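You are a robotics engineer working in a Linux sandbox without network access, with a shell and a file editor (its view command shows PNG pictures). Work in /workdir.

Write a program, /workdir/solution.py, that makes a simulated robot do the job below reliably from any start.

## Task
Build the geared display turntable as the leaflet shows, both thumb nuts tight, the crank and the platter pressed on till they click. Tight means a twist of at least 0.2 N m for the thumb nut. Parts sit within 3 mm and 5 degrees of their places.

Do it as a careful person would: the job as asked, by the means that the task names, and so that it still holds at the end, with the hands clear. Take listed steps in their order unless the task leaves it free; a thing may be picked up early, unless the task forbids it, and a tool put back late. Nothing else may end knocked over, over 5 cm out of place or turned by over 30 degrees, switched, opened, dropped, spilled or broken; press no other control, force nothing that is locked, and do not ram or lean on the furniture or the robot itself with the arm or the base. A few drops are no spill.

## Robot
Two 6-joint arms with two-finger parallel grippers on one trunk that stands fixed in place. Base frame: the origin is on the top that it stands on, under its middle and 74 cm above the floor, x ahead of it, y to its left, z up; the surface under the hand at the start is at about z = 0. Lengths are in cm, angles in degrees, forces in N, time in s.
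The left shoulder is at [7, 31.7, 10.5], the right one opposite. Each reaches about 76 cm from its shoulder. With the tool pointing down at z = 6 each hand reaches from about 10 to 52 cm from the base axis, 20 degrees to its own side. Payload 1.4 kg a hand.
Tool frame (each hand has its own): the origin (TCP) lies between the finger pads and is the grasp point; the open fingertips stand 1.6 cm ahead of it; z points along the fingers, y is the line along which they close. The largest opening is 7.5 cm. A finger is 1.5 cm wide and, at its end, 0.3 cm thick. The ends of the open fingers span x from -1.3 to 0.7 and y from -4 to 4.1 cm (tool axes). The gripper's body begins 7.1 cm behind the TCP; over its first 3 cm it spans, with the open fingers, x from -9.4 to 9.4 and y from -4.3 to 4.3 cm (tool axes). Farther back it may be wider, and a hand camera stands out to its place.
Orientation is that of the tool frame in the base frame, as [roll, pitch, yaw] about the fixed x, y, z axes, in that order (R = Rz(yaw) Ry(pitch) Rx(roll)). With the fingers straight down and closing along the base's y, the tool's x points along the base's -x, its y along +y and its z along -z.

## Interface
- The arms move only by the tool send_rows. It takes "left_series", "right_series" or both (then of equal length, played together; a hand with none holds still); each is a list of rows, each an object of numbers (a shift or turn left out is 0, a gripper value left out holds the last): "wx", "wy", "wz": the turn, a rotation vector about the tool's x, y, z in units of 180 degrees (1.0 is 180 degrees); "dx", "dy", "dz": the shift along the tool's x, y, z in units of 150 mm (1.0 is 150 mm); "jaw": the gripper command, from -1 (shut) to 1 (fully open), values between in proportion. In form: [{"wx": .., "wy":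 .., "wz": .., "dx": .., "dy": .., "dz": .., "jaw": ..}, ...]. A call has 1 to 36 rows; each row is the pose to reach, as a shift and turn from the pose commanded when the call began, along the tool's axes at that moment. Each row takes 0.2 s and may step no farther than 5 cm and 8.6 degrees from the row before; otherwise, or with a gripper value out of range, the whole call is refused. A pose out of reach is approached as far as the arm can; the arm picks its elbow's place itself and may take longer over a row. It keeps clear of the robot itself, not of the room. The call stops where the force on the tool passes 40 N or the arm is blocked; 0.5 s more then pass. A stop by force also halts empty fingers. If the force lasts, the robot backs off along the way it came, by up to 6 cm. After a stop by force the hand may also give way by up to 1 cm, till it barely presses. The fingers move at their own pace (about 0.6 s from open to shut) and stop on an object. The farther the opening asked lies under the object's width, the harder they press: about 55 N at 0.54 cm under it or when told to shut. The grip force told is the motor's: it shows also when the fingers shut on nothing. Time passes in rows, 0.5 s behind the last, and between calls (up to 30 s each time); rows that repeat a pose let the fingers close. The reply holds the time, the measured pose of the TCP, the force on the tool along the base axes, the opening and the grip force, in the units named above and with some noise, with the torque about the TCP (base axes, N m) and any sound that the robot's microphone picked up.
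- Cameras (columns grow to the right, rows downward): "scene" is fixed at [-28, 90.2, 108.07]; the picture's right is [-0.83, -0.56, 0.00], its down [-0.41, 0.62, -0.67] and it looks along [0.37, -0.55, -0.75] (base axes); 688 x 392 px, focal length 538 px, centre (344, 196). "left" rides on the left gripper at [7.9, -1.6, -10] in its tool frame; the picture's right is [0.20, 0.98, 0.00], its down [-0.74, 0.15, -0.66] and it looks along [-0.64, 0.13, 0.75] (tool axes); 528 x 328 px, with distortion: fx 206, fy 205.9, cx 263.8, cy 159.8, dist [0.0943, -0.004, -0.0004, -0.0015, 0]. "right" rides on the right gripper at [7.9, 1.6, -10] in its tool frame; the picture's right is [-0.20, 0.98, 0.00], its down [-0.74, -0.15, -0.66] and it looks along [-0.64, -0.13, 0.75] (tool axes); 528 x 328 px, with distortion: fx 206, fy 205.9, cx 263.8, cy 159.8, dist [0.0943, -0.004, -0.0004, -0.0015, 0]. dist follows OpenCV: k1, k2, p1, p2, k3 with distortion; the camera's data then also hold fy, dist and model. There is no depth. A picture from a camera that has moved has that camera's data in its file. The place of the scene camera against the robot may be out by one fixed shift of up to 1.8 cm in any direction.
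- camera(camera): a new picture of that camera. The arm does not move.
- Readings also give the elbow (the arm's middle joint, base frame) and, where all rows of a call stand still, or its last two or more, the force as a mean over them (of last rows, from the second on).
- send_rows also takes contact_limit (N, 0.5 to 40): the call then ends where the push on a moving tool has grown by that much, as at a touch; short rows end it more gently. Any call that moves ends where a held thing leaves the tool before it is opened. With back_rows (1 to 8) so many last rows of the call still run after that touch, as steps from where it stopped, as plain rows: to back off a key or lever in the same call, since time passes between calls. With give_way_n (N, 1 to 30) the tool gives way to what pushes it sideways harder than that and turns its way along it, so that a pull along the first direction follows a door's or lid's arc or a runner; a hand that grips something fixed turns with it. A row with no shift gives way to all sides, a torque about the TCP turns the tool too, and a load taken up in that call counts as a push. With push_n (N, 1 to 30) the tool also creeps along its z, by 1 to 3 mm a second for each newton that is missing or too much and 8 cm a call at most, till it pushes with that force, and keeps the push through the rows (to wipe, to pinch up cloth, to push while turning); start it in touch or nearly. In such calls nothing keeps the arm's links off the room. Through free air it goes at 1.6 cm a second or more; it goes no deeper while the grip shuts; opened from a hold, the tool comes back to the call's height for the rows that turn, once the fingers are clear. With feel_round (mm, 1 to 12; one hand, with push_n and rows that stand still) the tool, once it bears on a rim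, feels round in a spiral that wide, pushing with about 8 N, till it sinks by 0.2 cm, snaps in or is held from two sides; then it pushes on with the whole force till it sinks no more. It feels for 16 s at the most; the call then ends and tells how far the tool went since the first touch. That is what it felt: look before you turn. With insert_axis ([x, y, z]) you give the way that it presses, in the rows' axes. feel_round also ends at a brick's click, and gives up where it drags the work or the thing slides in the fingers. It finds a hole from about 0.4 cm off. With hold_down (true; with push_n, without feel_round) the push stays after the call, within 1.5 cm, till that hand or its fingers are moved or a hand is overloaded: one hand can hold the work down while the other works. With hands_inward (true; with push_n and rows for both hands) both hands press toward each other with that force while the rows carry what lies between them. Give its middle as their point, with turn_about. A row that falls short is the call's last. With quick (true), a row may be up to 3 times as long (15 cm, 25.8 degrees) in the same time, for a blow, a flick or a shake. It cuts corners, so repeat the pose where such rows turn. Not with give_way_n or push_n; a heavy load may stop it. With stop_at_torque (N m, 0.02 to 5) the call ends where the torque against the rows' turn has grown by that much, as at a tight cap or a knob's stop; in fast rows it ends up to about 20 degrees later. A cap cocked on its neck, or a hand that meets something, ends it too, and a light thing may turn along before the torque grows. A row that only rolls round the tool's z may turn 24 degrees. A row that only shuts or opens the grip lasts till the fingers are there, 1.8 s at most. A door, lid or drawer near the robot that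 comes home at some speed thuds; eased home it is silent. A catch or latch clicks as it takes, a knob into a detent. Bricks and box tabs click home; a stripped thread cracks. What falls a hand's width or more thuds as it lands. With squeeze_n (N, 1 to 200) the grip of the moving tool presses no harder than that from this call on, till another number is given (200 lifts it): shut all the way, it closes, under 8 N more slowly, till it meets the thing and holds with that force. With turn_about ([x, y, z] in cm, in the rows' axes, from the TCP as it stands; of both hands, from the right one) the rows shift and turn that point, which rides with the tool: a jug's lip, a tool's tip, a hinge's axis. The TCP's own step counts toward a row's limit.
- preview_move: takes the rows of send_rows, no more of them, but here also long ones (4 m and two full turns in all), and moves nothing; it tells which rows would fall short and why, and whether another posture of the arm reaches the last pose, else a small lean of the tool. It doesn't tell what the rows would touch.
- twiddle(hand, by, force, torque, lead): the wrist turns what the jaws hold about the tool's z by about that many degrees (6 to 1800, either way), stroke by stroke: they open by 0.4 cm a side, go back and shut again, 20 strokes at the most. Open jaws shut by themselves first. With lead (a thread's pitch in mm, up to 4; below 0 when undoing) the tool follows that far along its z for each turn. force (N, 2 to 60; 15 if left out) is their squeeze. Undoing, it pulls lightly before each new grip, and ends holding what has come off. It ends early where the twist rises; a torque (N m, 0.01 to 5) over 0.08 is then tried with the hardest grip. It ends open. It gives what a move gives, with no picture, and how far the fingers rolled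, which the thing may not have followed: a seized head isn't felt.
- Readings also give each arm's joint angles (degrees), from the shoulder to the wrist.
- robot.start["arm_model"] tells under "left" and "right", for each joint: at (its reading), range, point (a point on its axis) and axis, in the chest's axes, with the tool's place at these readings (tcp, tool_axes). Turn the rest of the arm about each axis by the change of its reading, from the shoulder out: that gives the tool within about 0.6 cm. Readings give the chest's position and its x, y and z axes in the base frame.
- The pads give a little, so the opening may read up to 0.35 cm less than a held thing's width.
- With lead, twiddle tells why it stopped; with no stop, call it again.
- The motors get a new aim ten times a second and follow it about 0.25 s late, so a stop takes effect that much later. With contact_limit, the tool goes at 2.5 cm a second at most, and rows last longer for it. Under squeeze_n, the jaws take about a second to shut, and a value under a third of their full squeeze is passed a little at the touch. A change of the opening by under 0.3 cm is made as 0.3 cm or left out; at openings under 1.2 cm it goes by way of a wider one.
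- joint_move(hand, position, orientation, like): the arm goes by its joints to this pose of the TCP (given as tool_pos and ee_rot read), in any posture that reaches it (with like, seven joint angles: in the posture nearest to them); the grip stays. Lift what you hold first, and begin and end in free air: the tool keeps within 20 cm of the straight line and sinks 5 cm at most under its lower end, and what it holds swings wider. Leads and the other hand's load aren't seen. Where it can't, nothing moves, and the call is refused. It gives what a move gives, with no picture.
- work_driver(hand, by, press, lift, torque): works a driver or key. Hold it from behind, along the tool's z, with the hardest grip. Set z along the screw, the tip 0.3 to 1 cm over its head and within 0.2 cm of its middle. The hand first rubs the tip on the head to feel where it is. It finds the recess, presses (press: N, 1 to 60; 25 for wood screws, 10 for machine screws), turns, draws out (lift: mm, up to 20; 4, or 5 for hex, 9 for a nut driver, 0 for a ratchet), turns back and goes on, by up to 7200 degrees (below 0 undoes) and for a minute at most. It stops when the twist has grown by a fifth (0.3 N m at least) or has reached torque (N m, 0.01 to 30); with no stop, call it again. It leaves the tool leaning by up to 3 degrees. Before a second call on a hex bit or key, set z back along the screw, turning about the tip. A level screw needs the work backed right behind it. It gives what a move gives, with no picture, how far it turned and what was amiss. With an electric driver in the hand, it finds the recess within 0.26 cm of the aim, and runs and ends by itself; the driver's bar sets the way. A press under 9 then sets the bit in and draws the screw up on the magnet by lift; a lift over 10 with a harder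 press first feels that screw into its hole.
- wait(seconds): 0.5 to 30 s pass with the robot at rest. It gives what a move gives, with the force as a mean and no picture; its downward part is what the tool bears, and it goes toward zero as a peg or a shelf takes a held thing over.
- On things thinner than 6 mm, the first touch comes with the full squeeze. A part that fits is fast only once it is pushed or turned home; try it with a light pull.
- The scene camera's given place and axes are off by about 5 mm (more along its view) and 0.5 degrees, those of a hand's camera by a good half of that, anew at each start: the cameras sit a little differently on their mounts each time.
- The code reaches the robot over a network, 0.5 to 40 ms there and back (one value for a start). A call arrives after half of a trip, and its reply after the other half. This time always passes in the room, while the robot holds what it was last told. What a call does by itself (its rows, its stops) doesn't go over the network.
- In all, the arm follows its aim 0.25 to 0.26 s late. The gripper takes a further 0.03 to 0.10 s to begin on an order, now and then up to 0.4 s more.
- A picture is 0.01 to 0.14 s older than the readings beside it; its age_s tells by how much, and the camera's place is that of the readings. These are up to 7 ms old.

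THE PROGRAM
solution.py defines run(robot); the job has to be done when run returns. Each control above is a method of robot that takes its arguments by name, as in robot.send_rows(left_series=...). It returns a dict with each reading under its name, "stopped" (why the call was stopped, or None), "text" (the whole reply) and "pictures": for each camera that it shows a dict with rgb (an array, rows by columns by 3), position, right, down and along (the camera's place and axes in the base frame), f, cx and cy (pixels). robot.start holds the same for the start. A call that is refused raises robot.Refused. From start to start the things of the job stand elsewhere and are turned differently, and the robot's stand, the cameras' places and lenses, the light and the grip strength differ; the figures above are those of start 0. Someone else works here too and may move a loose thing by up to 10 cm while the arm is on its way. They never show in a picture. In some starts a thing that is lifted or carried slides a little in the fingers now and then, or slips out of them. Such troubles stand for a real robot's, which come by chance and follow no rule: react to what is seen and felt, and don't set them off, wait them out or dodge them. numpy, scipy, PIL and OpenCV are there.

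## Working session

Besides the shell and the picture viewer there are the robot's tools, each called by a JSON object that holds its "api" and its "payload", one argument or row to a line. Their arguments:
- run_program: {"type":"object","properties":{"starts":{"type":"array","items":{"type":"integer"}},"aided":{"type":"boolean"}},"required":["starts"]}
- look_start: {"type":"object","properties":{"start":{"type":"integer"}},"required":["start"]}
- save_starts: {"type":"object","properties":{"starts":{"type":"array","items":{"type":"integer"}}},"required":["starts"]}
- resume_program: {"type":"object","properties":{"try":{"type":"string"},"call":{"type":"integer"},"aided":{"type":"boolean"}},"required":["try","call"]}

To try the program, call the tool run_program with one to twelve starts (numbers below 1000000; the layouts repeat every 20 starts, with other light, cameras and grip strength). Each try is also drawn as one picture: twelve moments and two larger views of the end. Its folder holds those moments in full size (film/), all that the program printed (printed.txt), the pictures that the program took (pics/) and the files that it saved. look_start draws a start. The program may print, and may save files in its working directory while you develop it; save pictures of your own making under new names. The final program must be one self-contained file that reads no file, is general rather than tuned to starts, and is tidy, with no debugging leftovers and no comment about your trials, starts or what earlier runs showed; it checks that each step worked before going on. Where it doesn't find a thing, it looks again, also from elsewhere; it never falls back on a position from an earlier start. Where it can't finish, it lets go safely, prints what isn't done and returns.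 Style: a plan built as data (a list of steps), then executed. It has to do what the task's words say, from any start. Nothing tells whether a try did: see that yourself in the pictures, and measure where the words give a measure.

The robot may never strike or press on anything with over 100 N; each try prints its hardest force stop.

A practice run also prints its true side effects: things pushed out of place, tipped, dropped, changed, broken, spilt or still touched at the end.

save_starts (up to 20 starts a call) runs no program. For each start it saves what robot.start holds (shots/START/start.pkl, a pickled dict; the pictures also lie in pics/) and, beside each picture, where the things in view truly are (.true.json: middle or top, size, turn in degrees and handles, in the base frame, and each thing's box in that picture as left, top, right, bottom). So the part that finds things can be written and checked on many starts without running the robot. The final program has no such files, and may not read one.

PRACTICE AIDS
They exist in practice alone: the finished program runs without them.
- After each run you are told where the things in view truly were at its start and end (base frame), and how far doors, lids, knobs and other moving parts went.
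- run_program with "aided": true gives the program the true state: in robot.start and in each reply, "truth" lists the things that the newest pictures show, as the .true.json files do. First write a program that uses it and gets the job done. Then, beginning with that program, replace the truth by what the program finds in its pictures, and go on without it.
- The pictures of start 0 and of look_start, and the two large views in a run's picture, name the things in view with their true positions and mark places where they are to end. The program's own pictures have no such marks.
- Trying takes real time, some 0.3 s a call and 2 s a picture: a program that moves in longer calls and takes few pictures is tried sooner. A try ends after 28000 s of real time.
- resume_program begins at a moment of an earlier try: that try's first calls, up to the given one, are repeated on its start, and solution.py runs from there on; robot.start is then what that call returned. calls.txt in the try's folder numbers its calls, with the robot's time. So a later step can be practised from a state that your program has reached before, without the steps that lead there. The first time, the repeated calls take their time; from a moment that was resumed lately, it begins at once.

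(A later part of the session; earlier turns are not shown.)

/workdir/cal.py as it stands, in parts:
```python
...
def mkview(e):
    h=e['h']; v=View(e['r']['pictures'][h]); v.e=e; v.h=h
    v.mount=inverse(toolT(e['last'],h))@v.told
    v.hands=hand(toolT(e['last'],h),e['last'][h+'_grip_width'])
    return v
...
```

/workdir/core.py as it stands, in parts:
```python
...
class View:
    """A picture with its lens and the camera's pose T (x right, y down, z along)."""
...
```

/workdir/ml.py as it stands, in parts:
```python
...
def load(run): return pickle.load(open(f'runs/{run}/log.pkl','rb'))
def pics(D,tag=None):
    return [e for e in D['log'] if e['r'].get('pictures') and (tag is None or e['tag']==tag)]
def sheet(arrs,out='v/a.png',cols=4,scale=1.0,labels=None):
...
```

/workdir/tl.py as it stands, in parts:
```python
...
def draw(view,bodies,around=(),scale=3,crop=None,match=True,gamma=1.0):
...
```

View /workdir/start0/pics/000_scene.png

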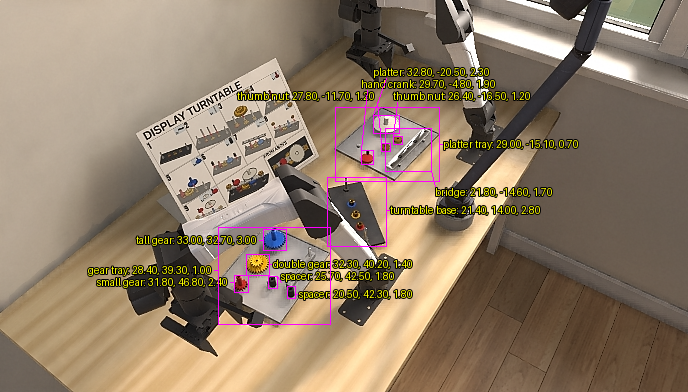

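```bash
cd /workdir; cat t2.py t3.py t4.py t5.py; python -c "
from tl import *
for r in ('005_start1','005_start3'):
    D=load(r)
    from collections import Counter
    print(Counter((e['tag'],e['h']) for e in pics(D)))
    P=pics(D,'tray')
    sheet([e['r']['pictures'][e['h']]['rgb'] for e in P][:12],out='v/a.png' if r[-1]=='1' else 'v/b.png',cols=3)
for t in D['start']['truth']: print(t) if not isinstance(D['start']['truth'],dict) else print(t,D['start']['truth'][t])
" | cut -c1-900 | head -60
```

```text
from cal import *
allv=pickle.load(open('v/base_views2.pkl','rb'))
p=dict(L=10.8,W=4.8,t=0.6,rr=1.12,x1=-4.35,x2=-0.35,x3=3.65,br=0.68,bz1=1.9,bz2=1.9,bz3=1.9,hr=0.32,s1=-8.8,s2=8.9,hexr=0.94,hexz=1.3,sr=0.3,sz=5.3)
free=[k for k in p if k not in ('W',)]
for rnd in range(3):
    items=[];movers={}
    for run,(V,B) in allv.items():
        for v in V:
            items.append((v,B,[],id(v))); movers[id(v)]=(v,-1,spread_of(0.8,3))
    p=shapefit(items,base,p,free,movers,iters=5,prior=0.3,spreads=(3,2,1.5,1,0.8,0.6,0.6) if rnd==0 else (1,0.8,0.6))
    print([round(float(Fitter([v],[],spread_of(0.4,1.5),marks=[B]).refine([0.7]).share),2) for V,B in allv.values() for v in V])
pickle.dump(allv,open('v/base_views3.pkl','wb'))
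V,B=allv['005_start3']
sheet([draw(V[k],[B],scale=2.4,crop=(60,0,460,190)) for k in (3,4,21,22,16,6)],cols=2)
from cal import *
from lab import Kin, IDX
from scipy.optimize import least_squares
allv=pickle.load(open('v/base_views3.pkl','rb'))
p=dict(L=10.77,W=4.77,t=0.8,rr=1.12,x1=-4.5,x2=-0.5,x3=3.5,br=0.68,bz1=2.1,bz2=2.1,bz3=2.1,hr=0.32,s1=-8.8,s2=8.8,hexr=0.98,hexz=1.5,sr=0.28,sz=5.4)
items=[];movers={}
for run,(V,B) in allv.items():
    for v in V:
        move(v,shifted(v.T,(0,0,0.13)))
        items.append((v,B,[],id(v))); movers[id(v)]=(v,-1,spread_of(0.8,3))
p=shapefit(items,base,p,[k for k in p if k not in ('s1','s2')],movers,iters=5,prior=0.3,spreads=(1,0.8,0.6))
pickle.dump(allv,open('v/base_views4.pkl','wb'))
from cal import *
from lab import Kin, IDX
from scipy.optimize import least_squares
allv=pickle.load(open('v/base_views4.pkl','rb'))
for run,(V,B) in allv.items():
    D=load(run)
    for h in ('left','right'):
        k=Kin(D['start'],h); W=[v for v in V if v.h==h]
        Q=[];G=[];LAG=[]
        for v in W:
            T=toolT(v.e['last'],h); q0=np.array(v.e['last'][h+'_joint angles'])[IDX]; q=k.ik(T[:3,3],T[:3,:3],q0); Q.append(q)
            LAG.append(k.ik(*v.e['cmd'],q)-q)
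        M=W[0].mount
        def grav(q):
            p,R,J=k.fk(q,True); c=p+R@np.array([-4,0,-14.]); Jc=J[:3]+np.cross(J[3:].T,c-p).T
            return -Jc[2]/30
        def res(x,mode):
            out=[]
            for v,q,lag in zip(W,Q,LAG):
                dq=x[:6].copy()
                if mode>=1: dq+=x[15:21]*grav(q)
                if mode>=2: dq+=x[21:27]*np.tanh(grav(q)*30)
                if mode>=3: dq+=x[27:33]*np.sign(lag)
                p,R=k.fk(q+dq); T=nudged(pose(p,R),np.zeros(6))@M@pose(x[6:9],turn(x[9:12]*DEG))
                Tb=nudged(B.T,np.r_[x[12:14],0,0,0,x[14]*DEG])
                g=gap(Tb@inverse(B.T)@v.T,T); out.append(np.r_[g[:3]/0.1,g[3:]/DEG/0.3])
            return np.r_[np.concatenate(out),x[:6]/3,x[6:9]/0.3,x[9:12]/0.3,x[12:14]/0.05,x[14]/0.4,x[15:]/2]
        for mode in range(4):
            s=least_squares(res,np.zeros(33),args=(mode,),loss='soft_l1'); r=s.fun[:6*len(W)].reshape(-1,6)*[.1,.1,.1,.3,.3,.3]
            print(run,h,mode,'rms',np.sqrt((r**2).mean(0)),'off',s.x[:6],'mount',s.x[6:12])
            if mode: print('      ',s.x[15:21],s.x[21:27],s.x[27:])
from tl import *
from lab import Kin, IDX
for run in ('004_start1','005_start1','005_start3'):
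  D=load(run)
  for h in ('left','right'):
    k=Kin(D['start'],h); L=[];Tq=[];Q=[]
    for e in D['log']:
        if e['h']!=h or e['tag'] not in('rows','wait') or e['r']['stopped']: continue
        r=e['r']; T=toolT(r,h); q=k.ik(T[:3,3],T[:3,:3],np.array(r[h+'_joint angles'])[IDX]); qc=k.ik(*e['cmd'],q)
        p,R,J=k.fk(q,True); J[:3]/=100
        L.append(qc-q); Tq.append(J.T@np.r_[r[h+'_force'],r[h+'_ft_torque']]); Q.append(q)
    if not L: continue
    L=np.array(L);Tq=np.array(Tq)
    print(run,h,len(L))
    for j in range(6):
        A=np.c_[L[:,j]*DEG,np.ones(len(L))]; c=np.linalg.lstsq(A,Tq[:,j],rcond=None)[0]
        print('  j',j,'K',c.round(2),'res',np.std(A@c-Tq[:,j]).round(3),'lag pct',np.percentile(L[:,j],[2,15,50,85,98]))
print([k for k in D['log'][2]['r']])
Counter({('base', 'left'): 12, ('base', 'right'): 12, ('tray', 'left'): 8, ('tray', 'right'): 8, ('fing_o', 'right'): 7, ('fing_o', 'left'): 6, ('fing_own', 'left'): 3, ('fing_own', 'right'): 3, ('home', 'left'): 1, ('home', 'right'): 1})
Counter({('base', 'left'): 14, ('base', 'right'): 12, ('tray', 'left'): 8, ('tray', 'right'): 8, ('fing_o', 'right'): 7, ('fing_o', 'left'): 7, ('fing_own', 'left'): 3, ('fing_own', 'right'): 3, ('home', 'left'): 1, ('home', 'right'): 1})
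{'name': 'turntable base', 'centre': [21.7, 5.9, 2.8], 'size': [21.6, 9.6, 5.6], 'yaw': -90.0, 'tilt': 0, 'foot_top_z': [0.0, 5.6]}
{'name': 'axle', 'centre': [22.3, 30.5, 3.0], 'size': [0.6, 0.6, 4.3], 'yaw': -90.0, 'tilt': 0, 'foot_top_z': [0.8, 5.1]}
{'name': 'axle', 'centre': [22.3, 26.5, 3.0], 'size': [0.6, 0.6, 4.3], 'yaw': -90.0, 'tilt': 0, 'foot_top_z': [0.8, 5.1]}
{'name': 'axle', 'centre': [22.3, 22.5, 3.0], 'size': [0.6, 0.6, 4.3], 'yaw': -90.0, 'tilt': 0, 'foot_top_z': [0.8, 5.1]}
{'name': 'small gear', 'centre': [30.6, 36.4, 2.4], 'size': [3.1, 3.1, 3.8], 'yaw': -76.0, 'tilt': 0, 'foot_top_z': [0.5, 4.3]}
{'name': 'double gear', 'centre': [32.5, 30.0, 1.4], 'size': [5.5, 5.5, 1.8], 'yaw': -90.0, 'tilt': 0, 'foot_top_z': [0.5, 2.3]}
{'name': 'tall gear', 'centre': [31.8, 20.6, 3.1], 'size': [5.5, 5.5, 5.0], 'yaw': -112.0, 'tilt': 6, 'foot_top_z': [0.3, 5.8]}
{'name': 'spacer', 'centre': [26.5, 36.9, 1.8], 'size': [1.6, 1.6, 2.5], 'yaw': 71.0, 'tilt': 0, 'foot_top_z': [0.5, 3.0]}
{'name': 'spacer', 'centre': [26.9, 31.7, 1.8], 'size': [1.6, 1.6, 2.5], 'yaw': -158.0, 'tilt': 0, 'foot_top_z': [0.5, 3.0]}
{'name': 'bridge', 'centre': [22.3, -22.5, 1.7], 'size': [20.0, 2.6, 0.5], 'yaw': -90.0, 'tilt': 0, 'foot_top_z': [1.4, 1.9]}
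{'name': 'thumb nut', 'centre': [28.1, -14.0, 1.2], 'size': [2.6, 2.6, 1.4], 'yaw': -90.0, 'tilt': 0, 'foot_top_z': [0.5, 1.9]}
{'name': 'thumb nut', 'centre': [26.3, -18.1, 1.2], 'size': [2.6, 2.6, 1.4], 'yaw': -90.0, 'tilt': 0, 'foot_top_z': [0.5, 1.9]}
{'name': 'hand crank', 'centre': [35.0, -15.5, 1.9], 'size': [3.6, 3.6, 2.8], 'yaw': -90.0, 'tilt': 0, 'foot_top_z': [0.5, 3.3]}
{'name': 'platter', 'centre': [35.4, -31.5, 2.3], 'size': [8.0, 8.0, 3.6], 'yaw': 52.0, 'tilt': 0, 'foot_top_z': [0.5, 4.1]}
{'name': 'gear tray', 'centre': [28.5, 29.5, 1.0], 'size': [22.0, 19.0, 1.9], 'yaw': -90.0, 'tilt': 0, 'foot_top_z': [0.0, 1.9]}
{'name': 'platter tray', 'centre': [29.5, -22.5, 0.7], 'size': [24.0, 21.0, 1.4], 'yaw': -90.0, 'tilt': 0, 'foot_top_z': [0.0, 1.4]}
```

View /workdir/v/a.png

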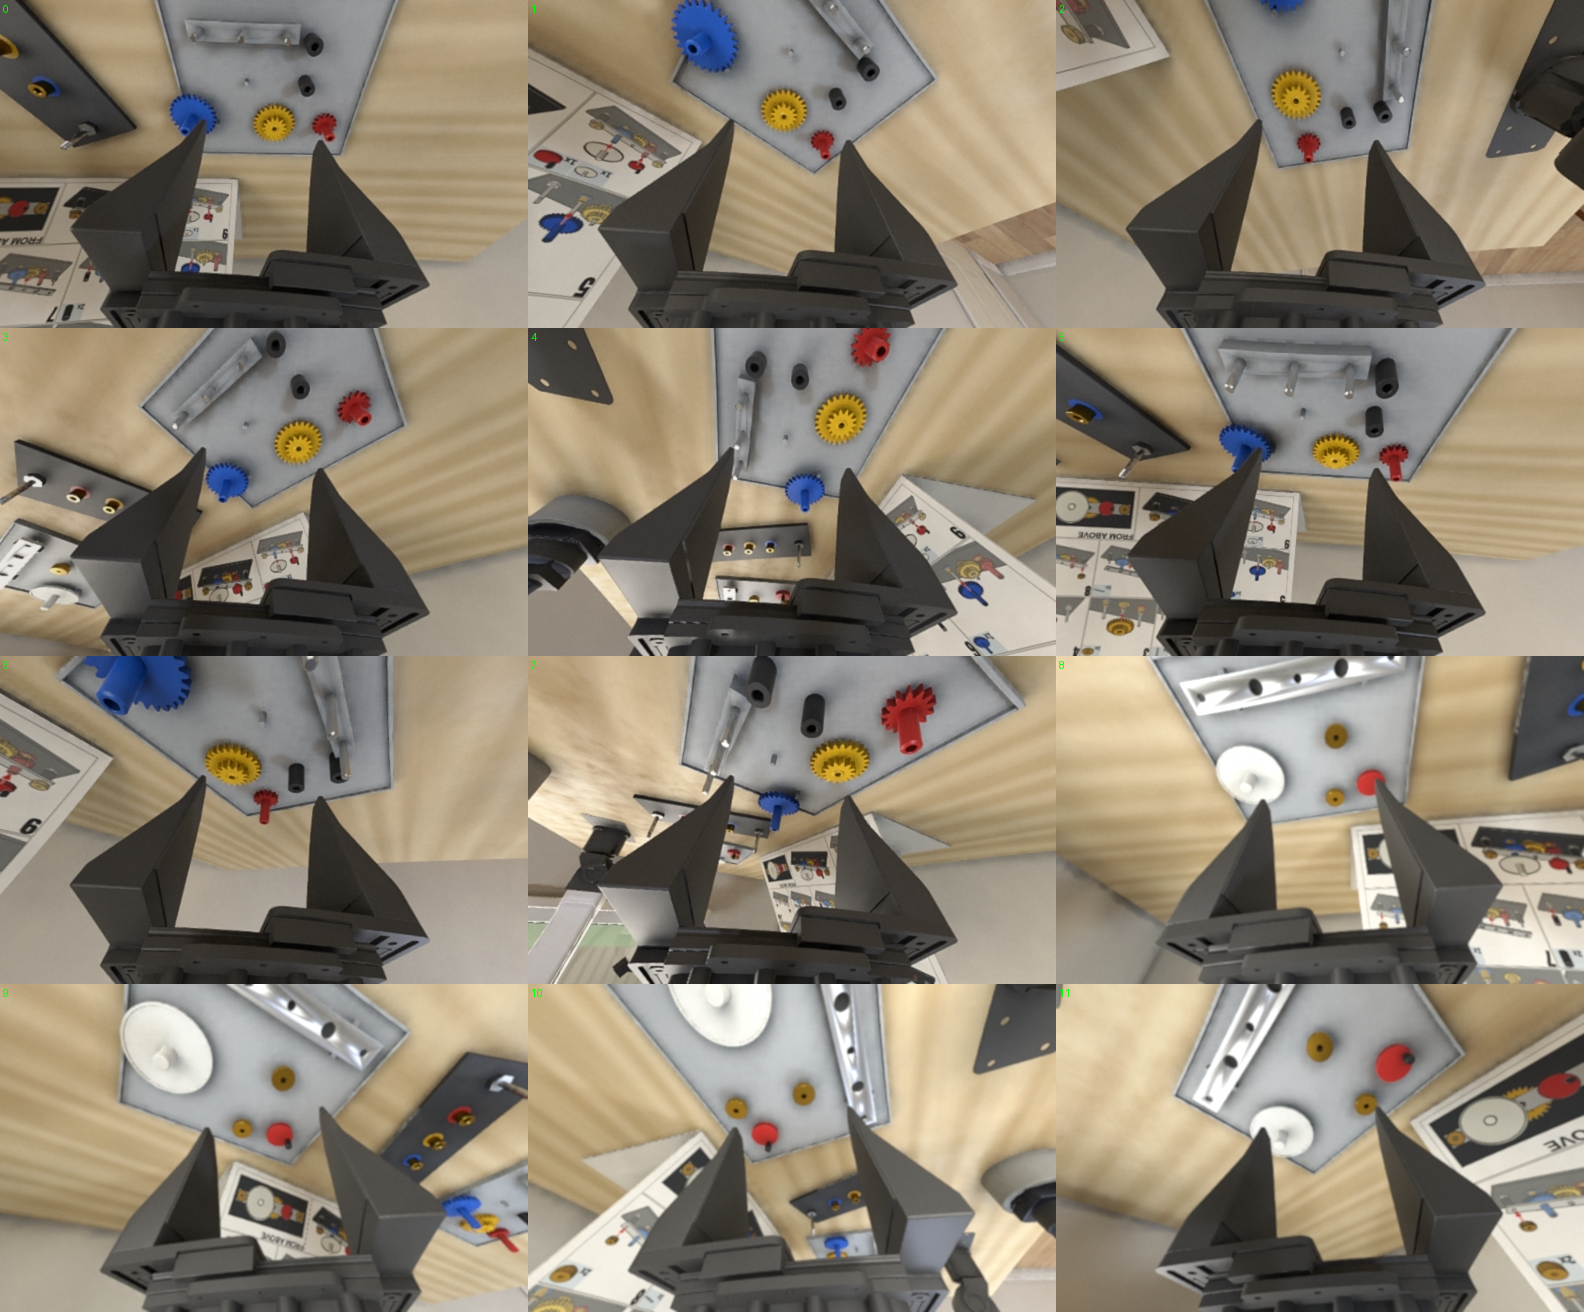

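View /workdir/v/b.png

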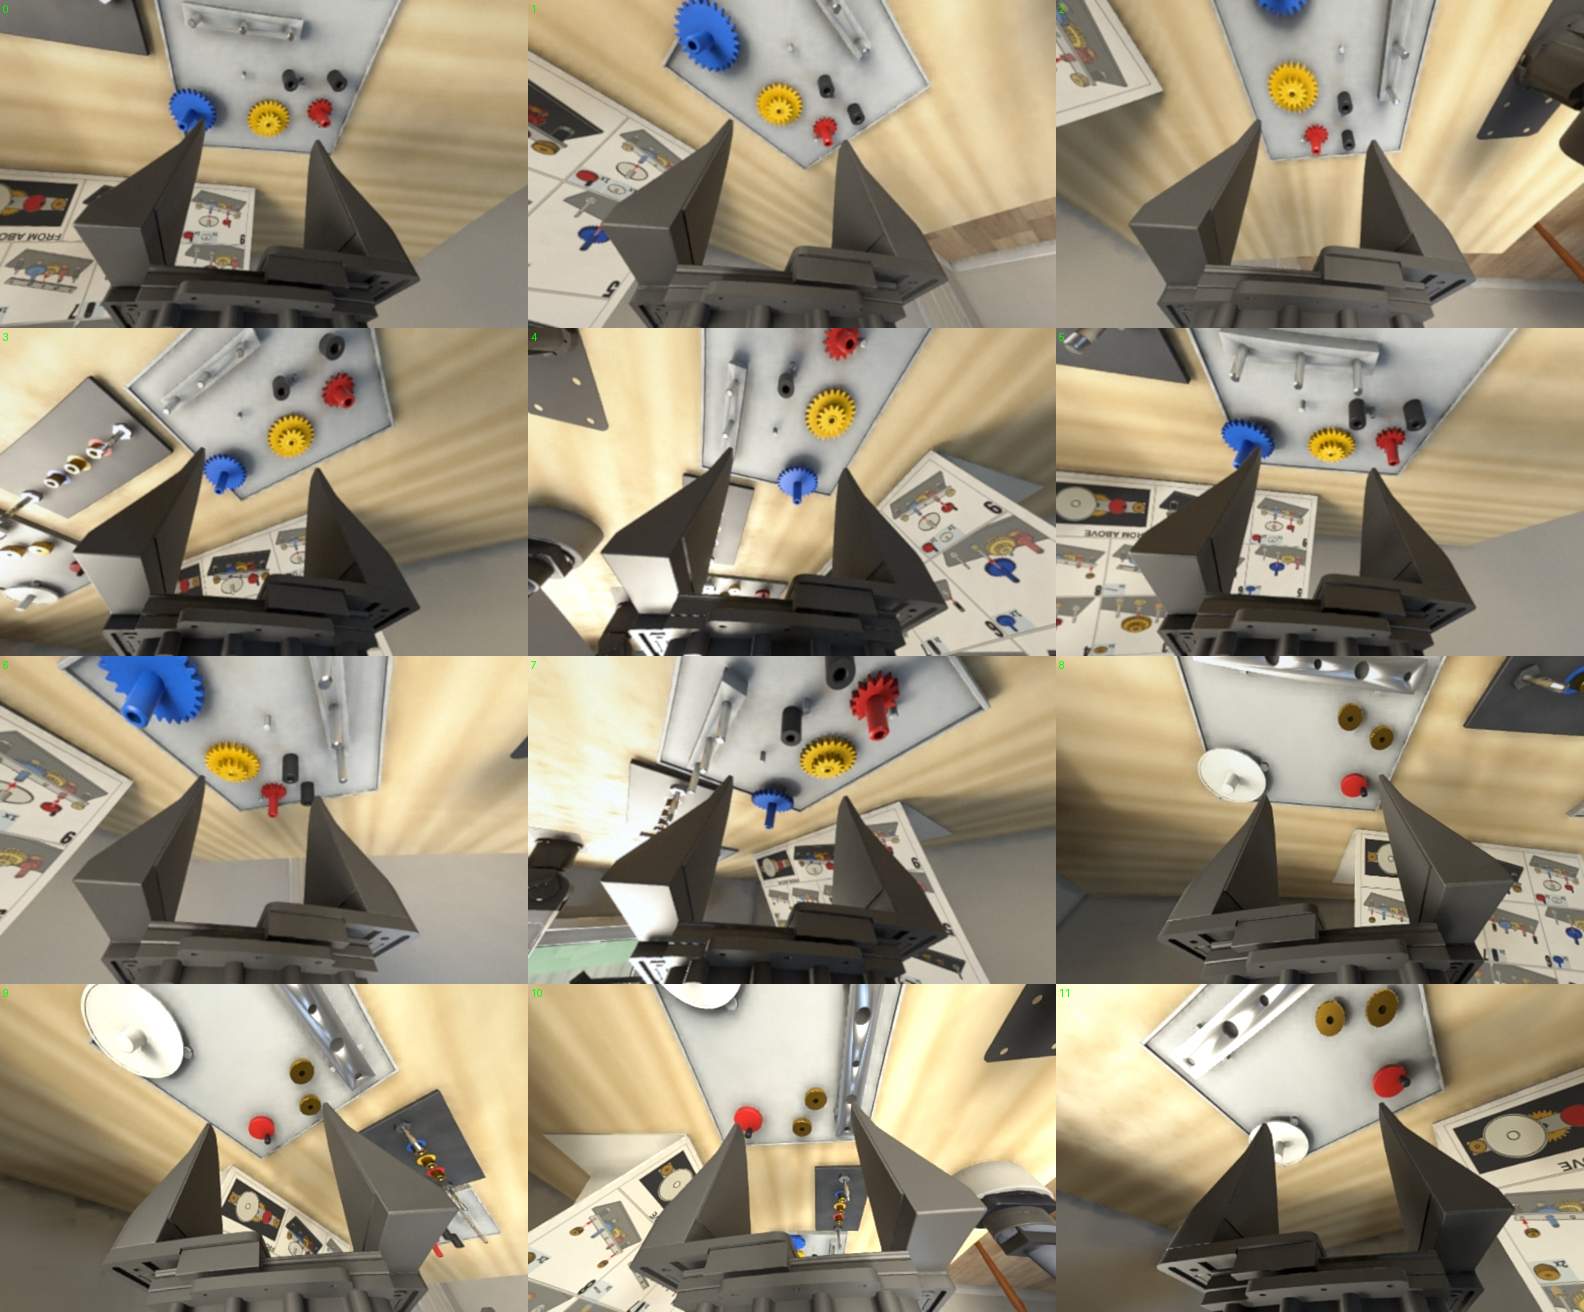

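```bash
cd /workdir; cat > t6.py <<'E'
from cal import *
out=[]
D1=load('005_start1');D3=load('005_start3')
def crop(D,k,name,i=0,r=4.0):
    e=pics(D,'tray')[k]; v=View(e['r']['pictures'][e['h']])
    return v
P1=pics(D1,'tray');P3=pics(D3,'tray')
def c(P,k,x,y,r=50):
    a=P[k]['r']['pictures'][P[k]['h']]['rgb']; a=np.pad(a,((60,60),(60,60),(0,0)))
    a=a[y+60-r:y+60+r,x+60-r:x+60+r]
    return cv2.resize(a,(400,400),interpolation=cv2.INTER_CUBIC)
out=[c(P1,1,176,36),c(P1,6,140,30,58),c(P1,7,380,55,40),c(P1,7,312,105,40),c(P1,4,312,90,35),c(P1,4,342,20,30),c(P1,7,245,50,55),c(P1,4,276,165,30),c(P3,7,340,50,45),c(P3,5,200,40,55),c(P3,7,245,150,30),c(P3,6,150,35,58)]
sheet(out,cols=4)
sheet([e['r']['pictures'][e['h']]['rgb'][:200] for e in P1[12:]+P3[12:]],out='v/b.png',cols=2,scale=1.5)
E
python t6.py
```

```text
(no output)
```

View /workdir/v/a.png

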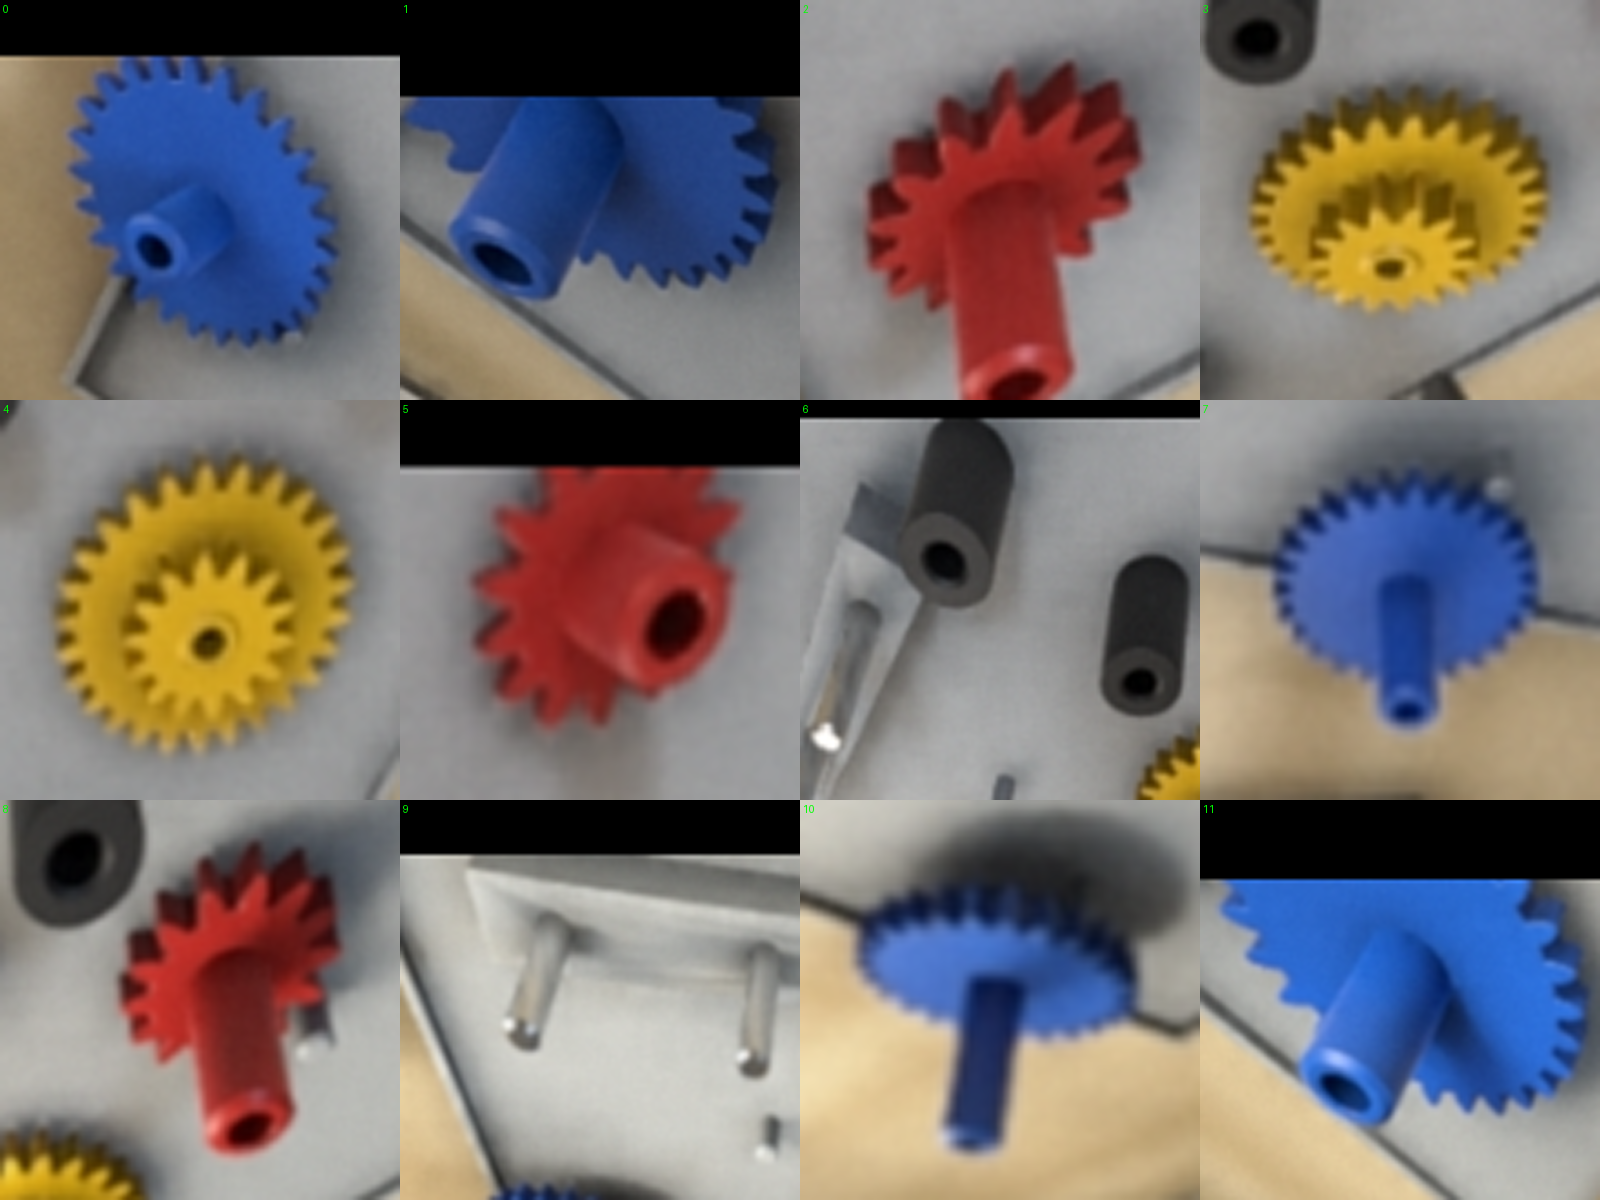

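View /workdir/v/b.png

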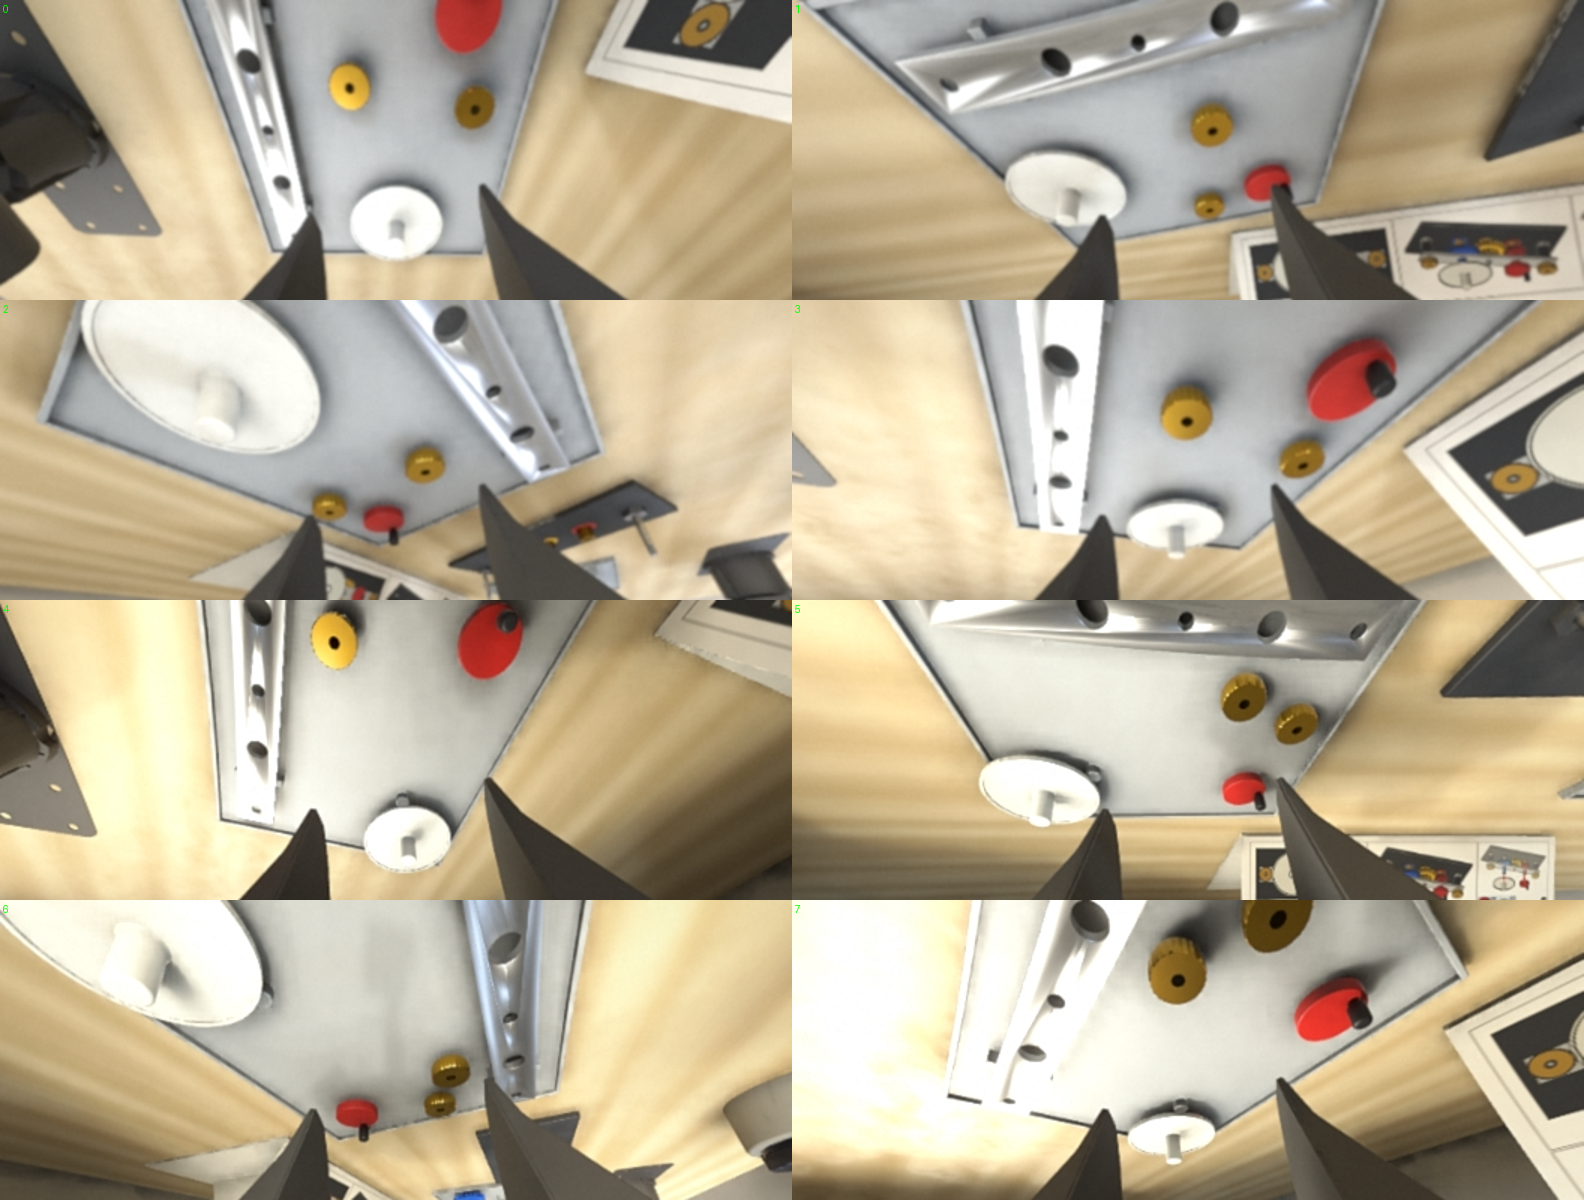

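```bash
cd /workdir; cat > t6.py <<'E'
from cal import *
out=[]
for run in ('005_start1','005_start3'):
    D=load(run)
    for e in pics(D,'fing_own')[:3]:
        v=mkview(e); H=v.hands; v.hands=[]
        out.append(draw(v,H[:2],[H[2]],scale=1.6,crop=(40,90,500,328),gamma=0.6))
        print(e['last'][e['h']+'_grip_width'])
sheet(out,cols=2)
D=load('005_start3')
sheet([e['r']['pictures'][e['h']]['rgb'] for e in pics(D,'fing_o')[:9]],out='v/b.png',cols=3)
E
python t6.py
```

```text
7.49
2.21
0.0
7.51
2.23
0.0
```

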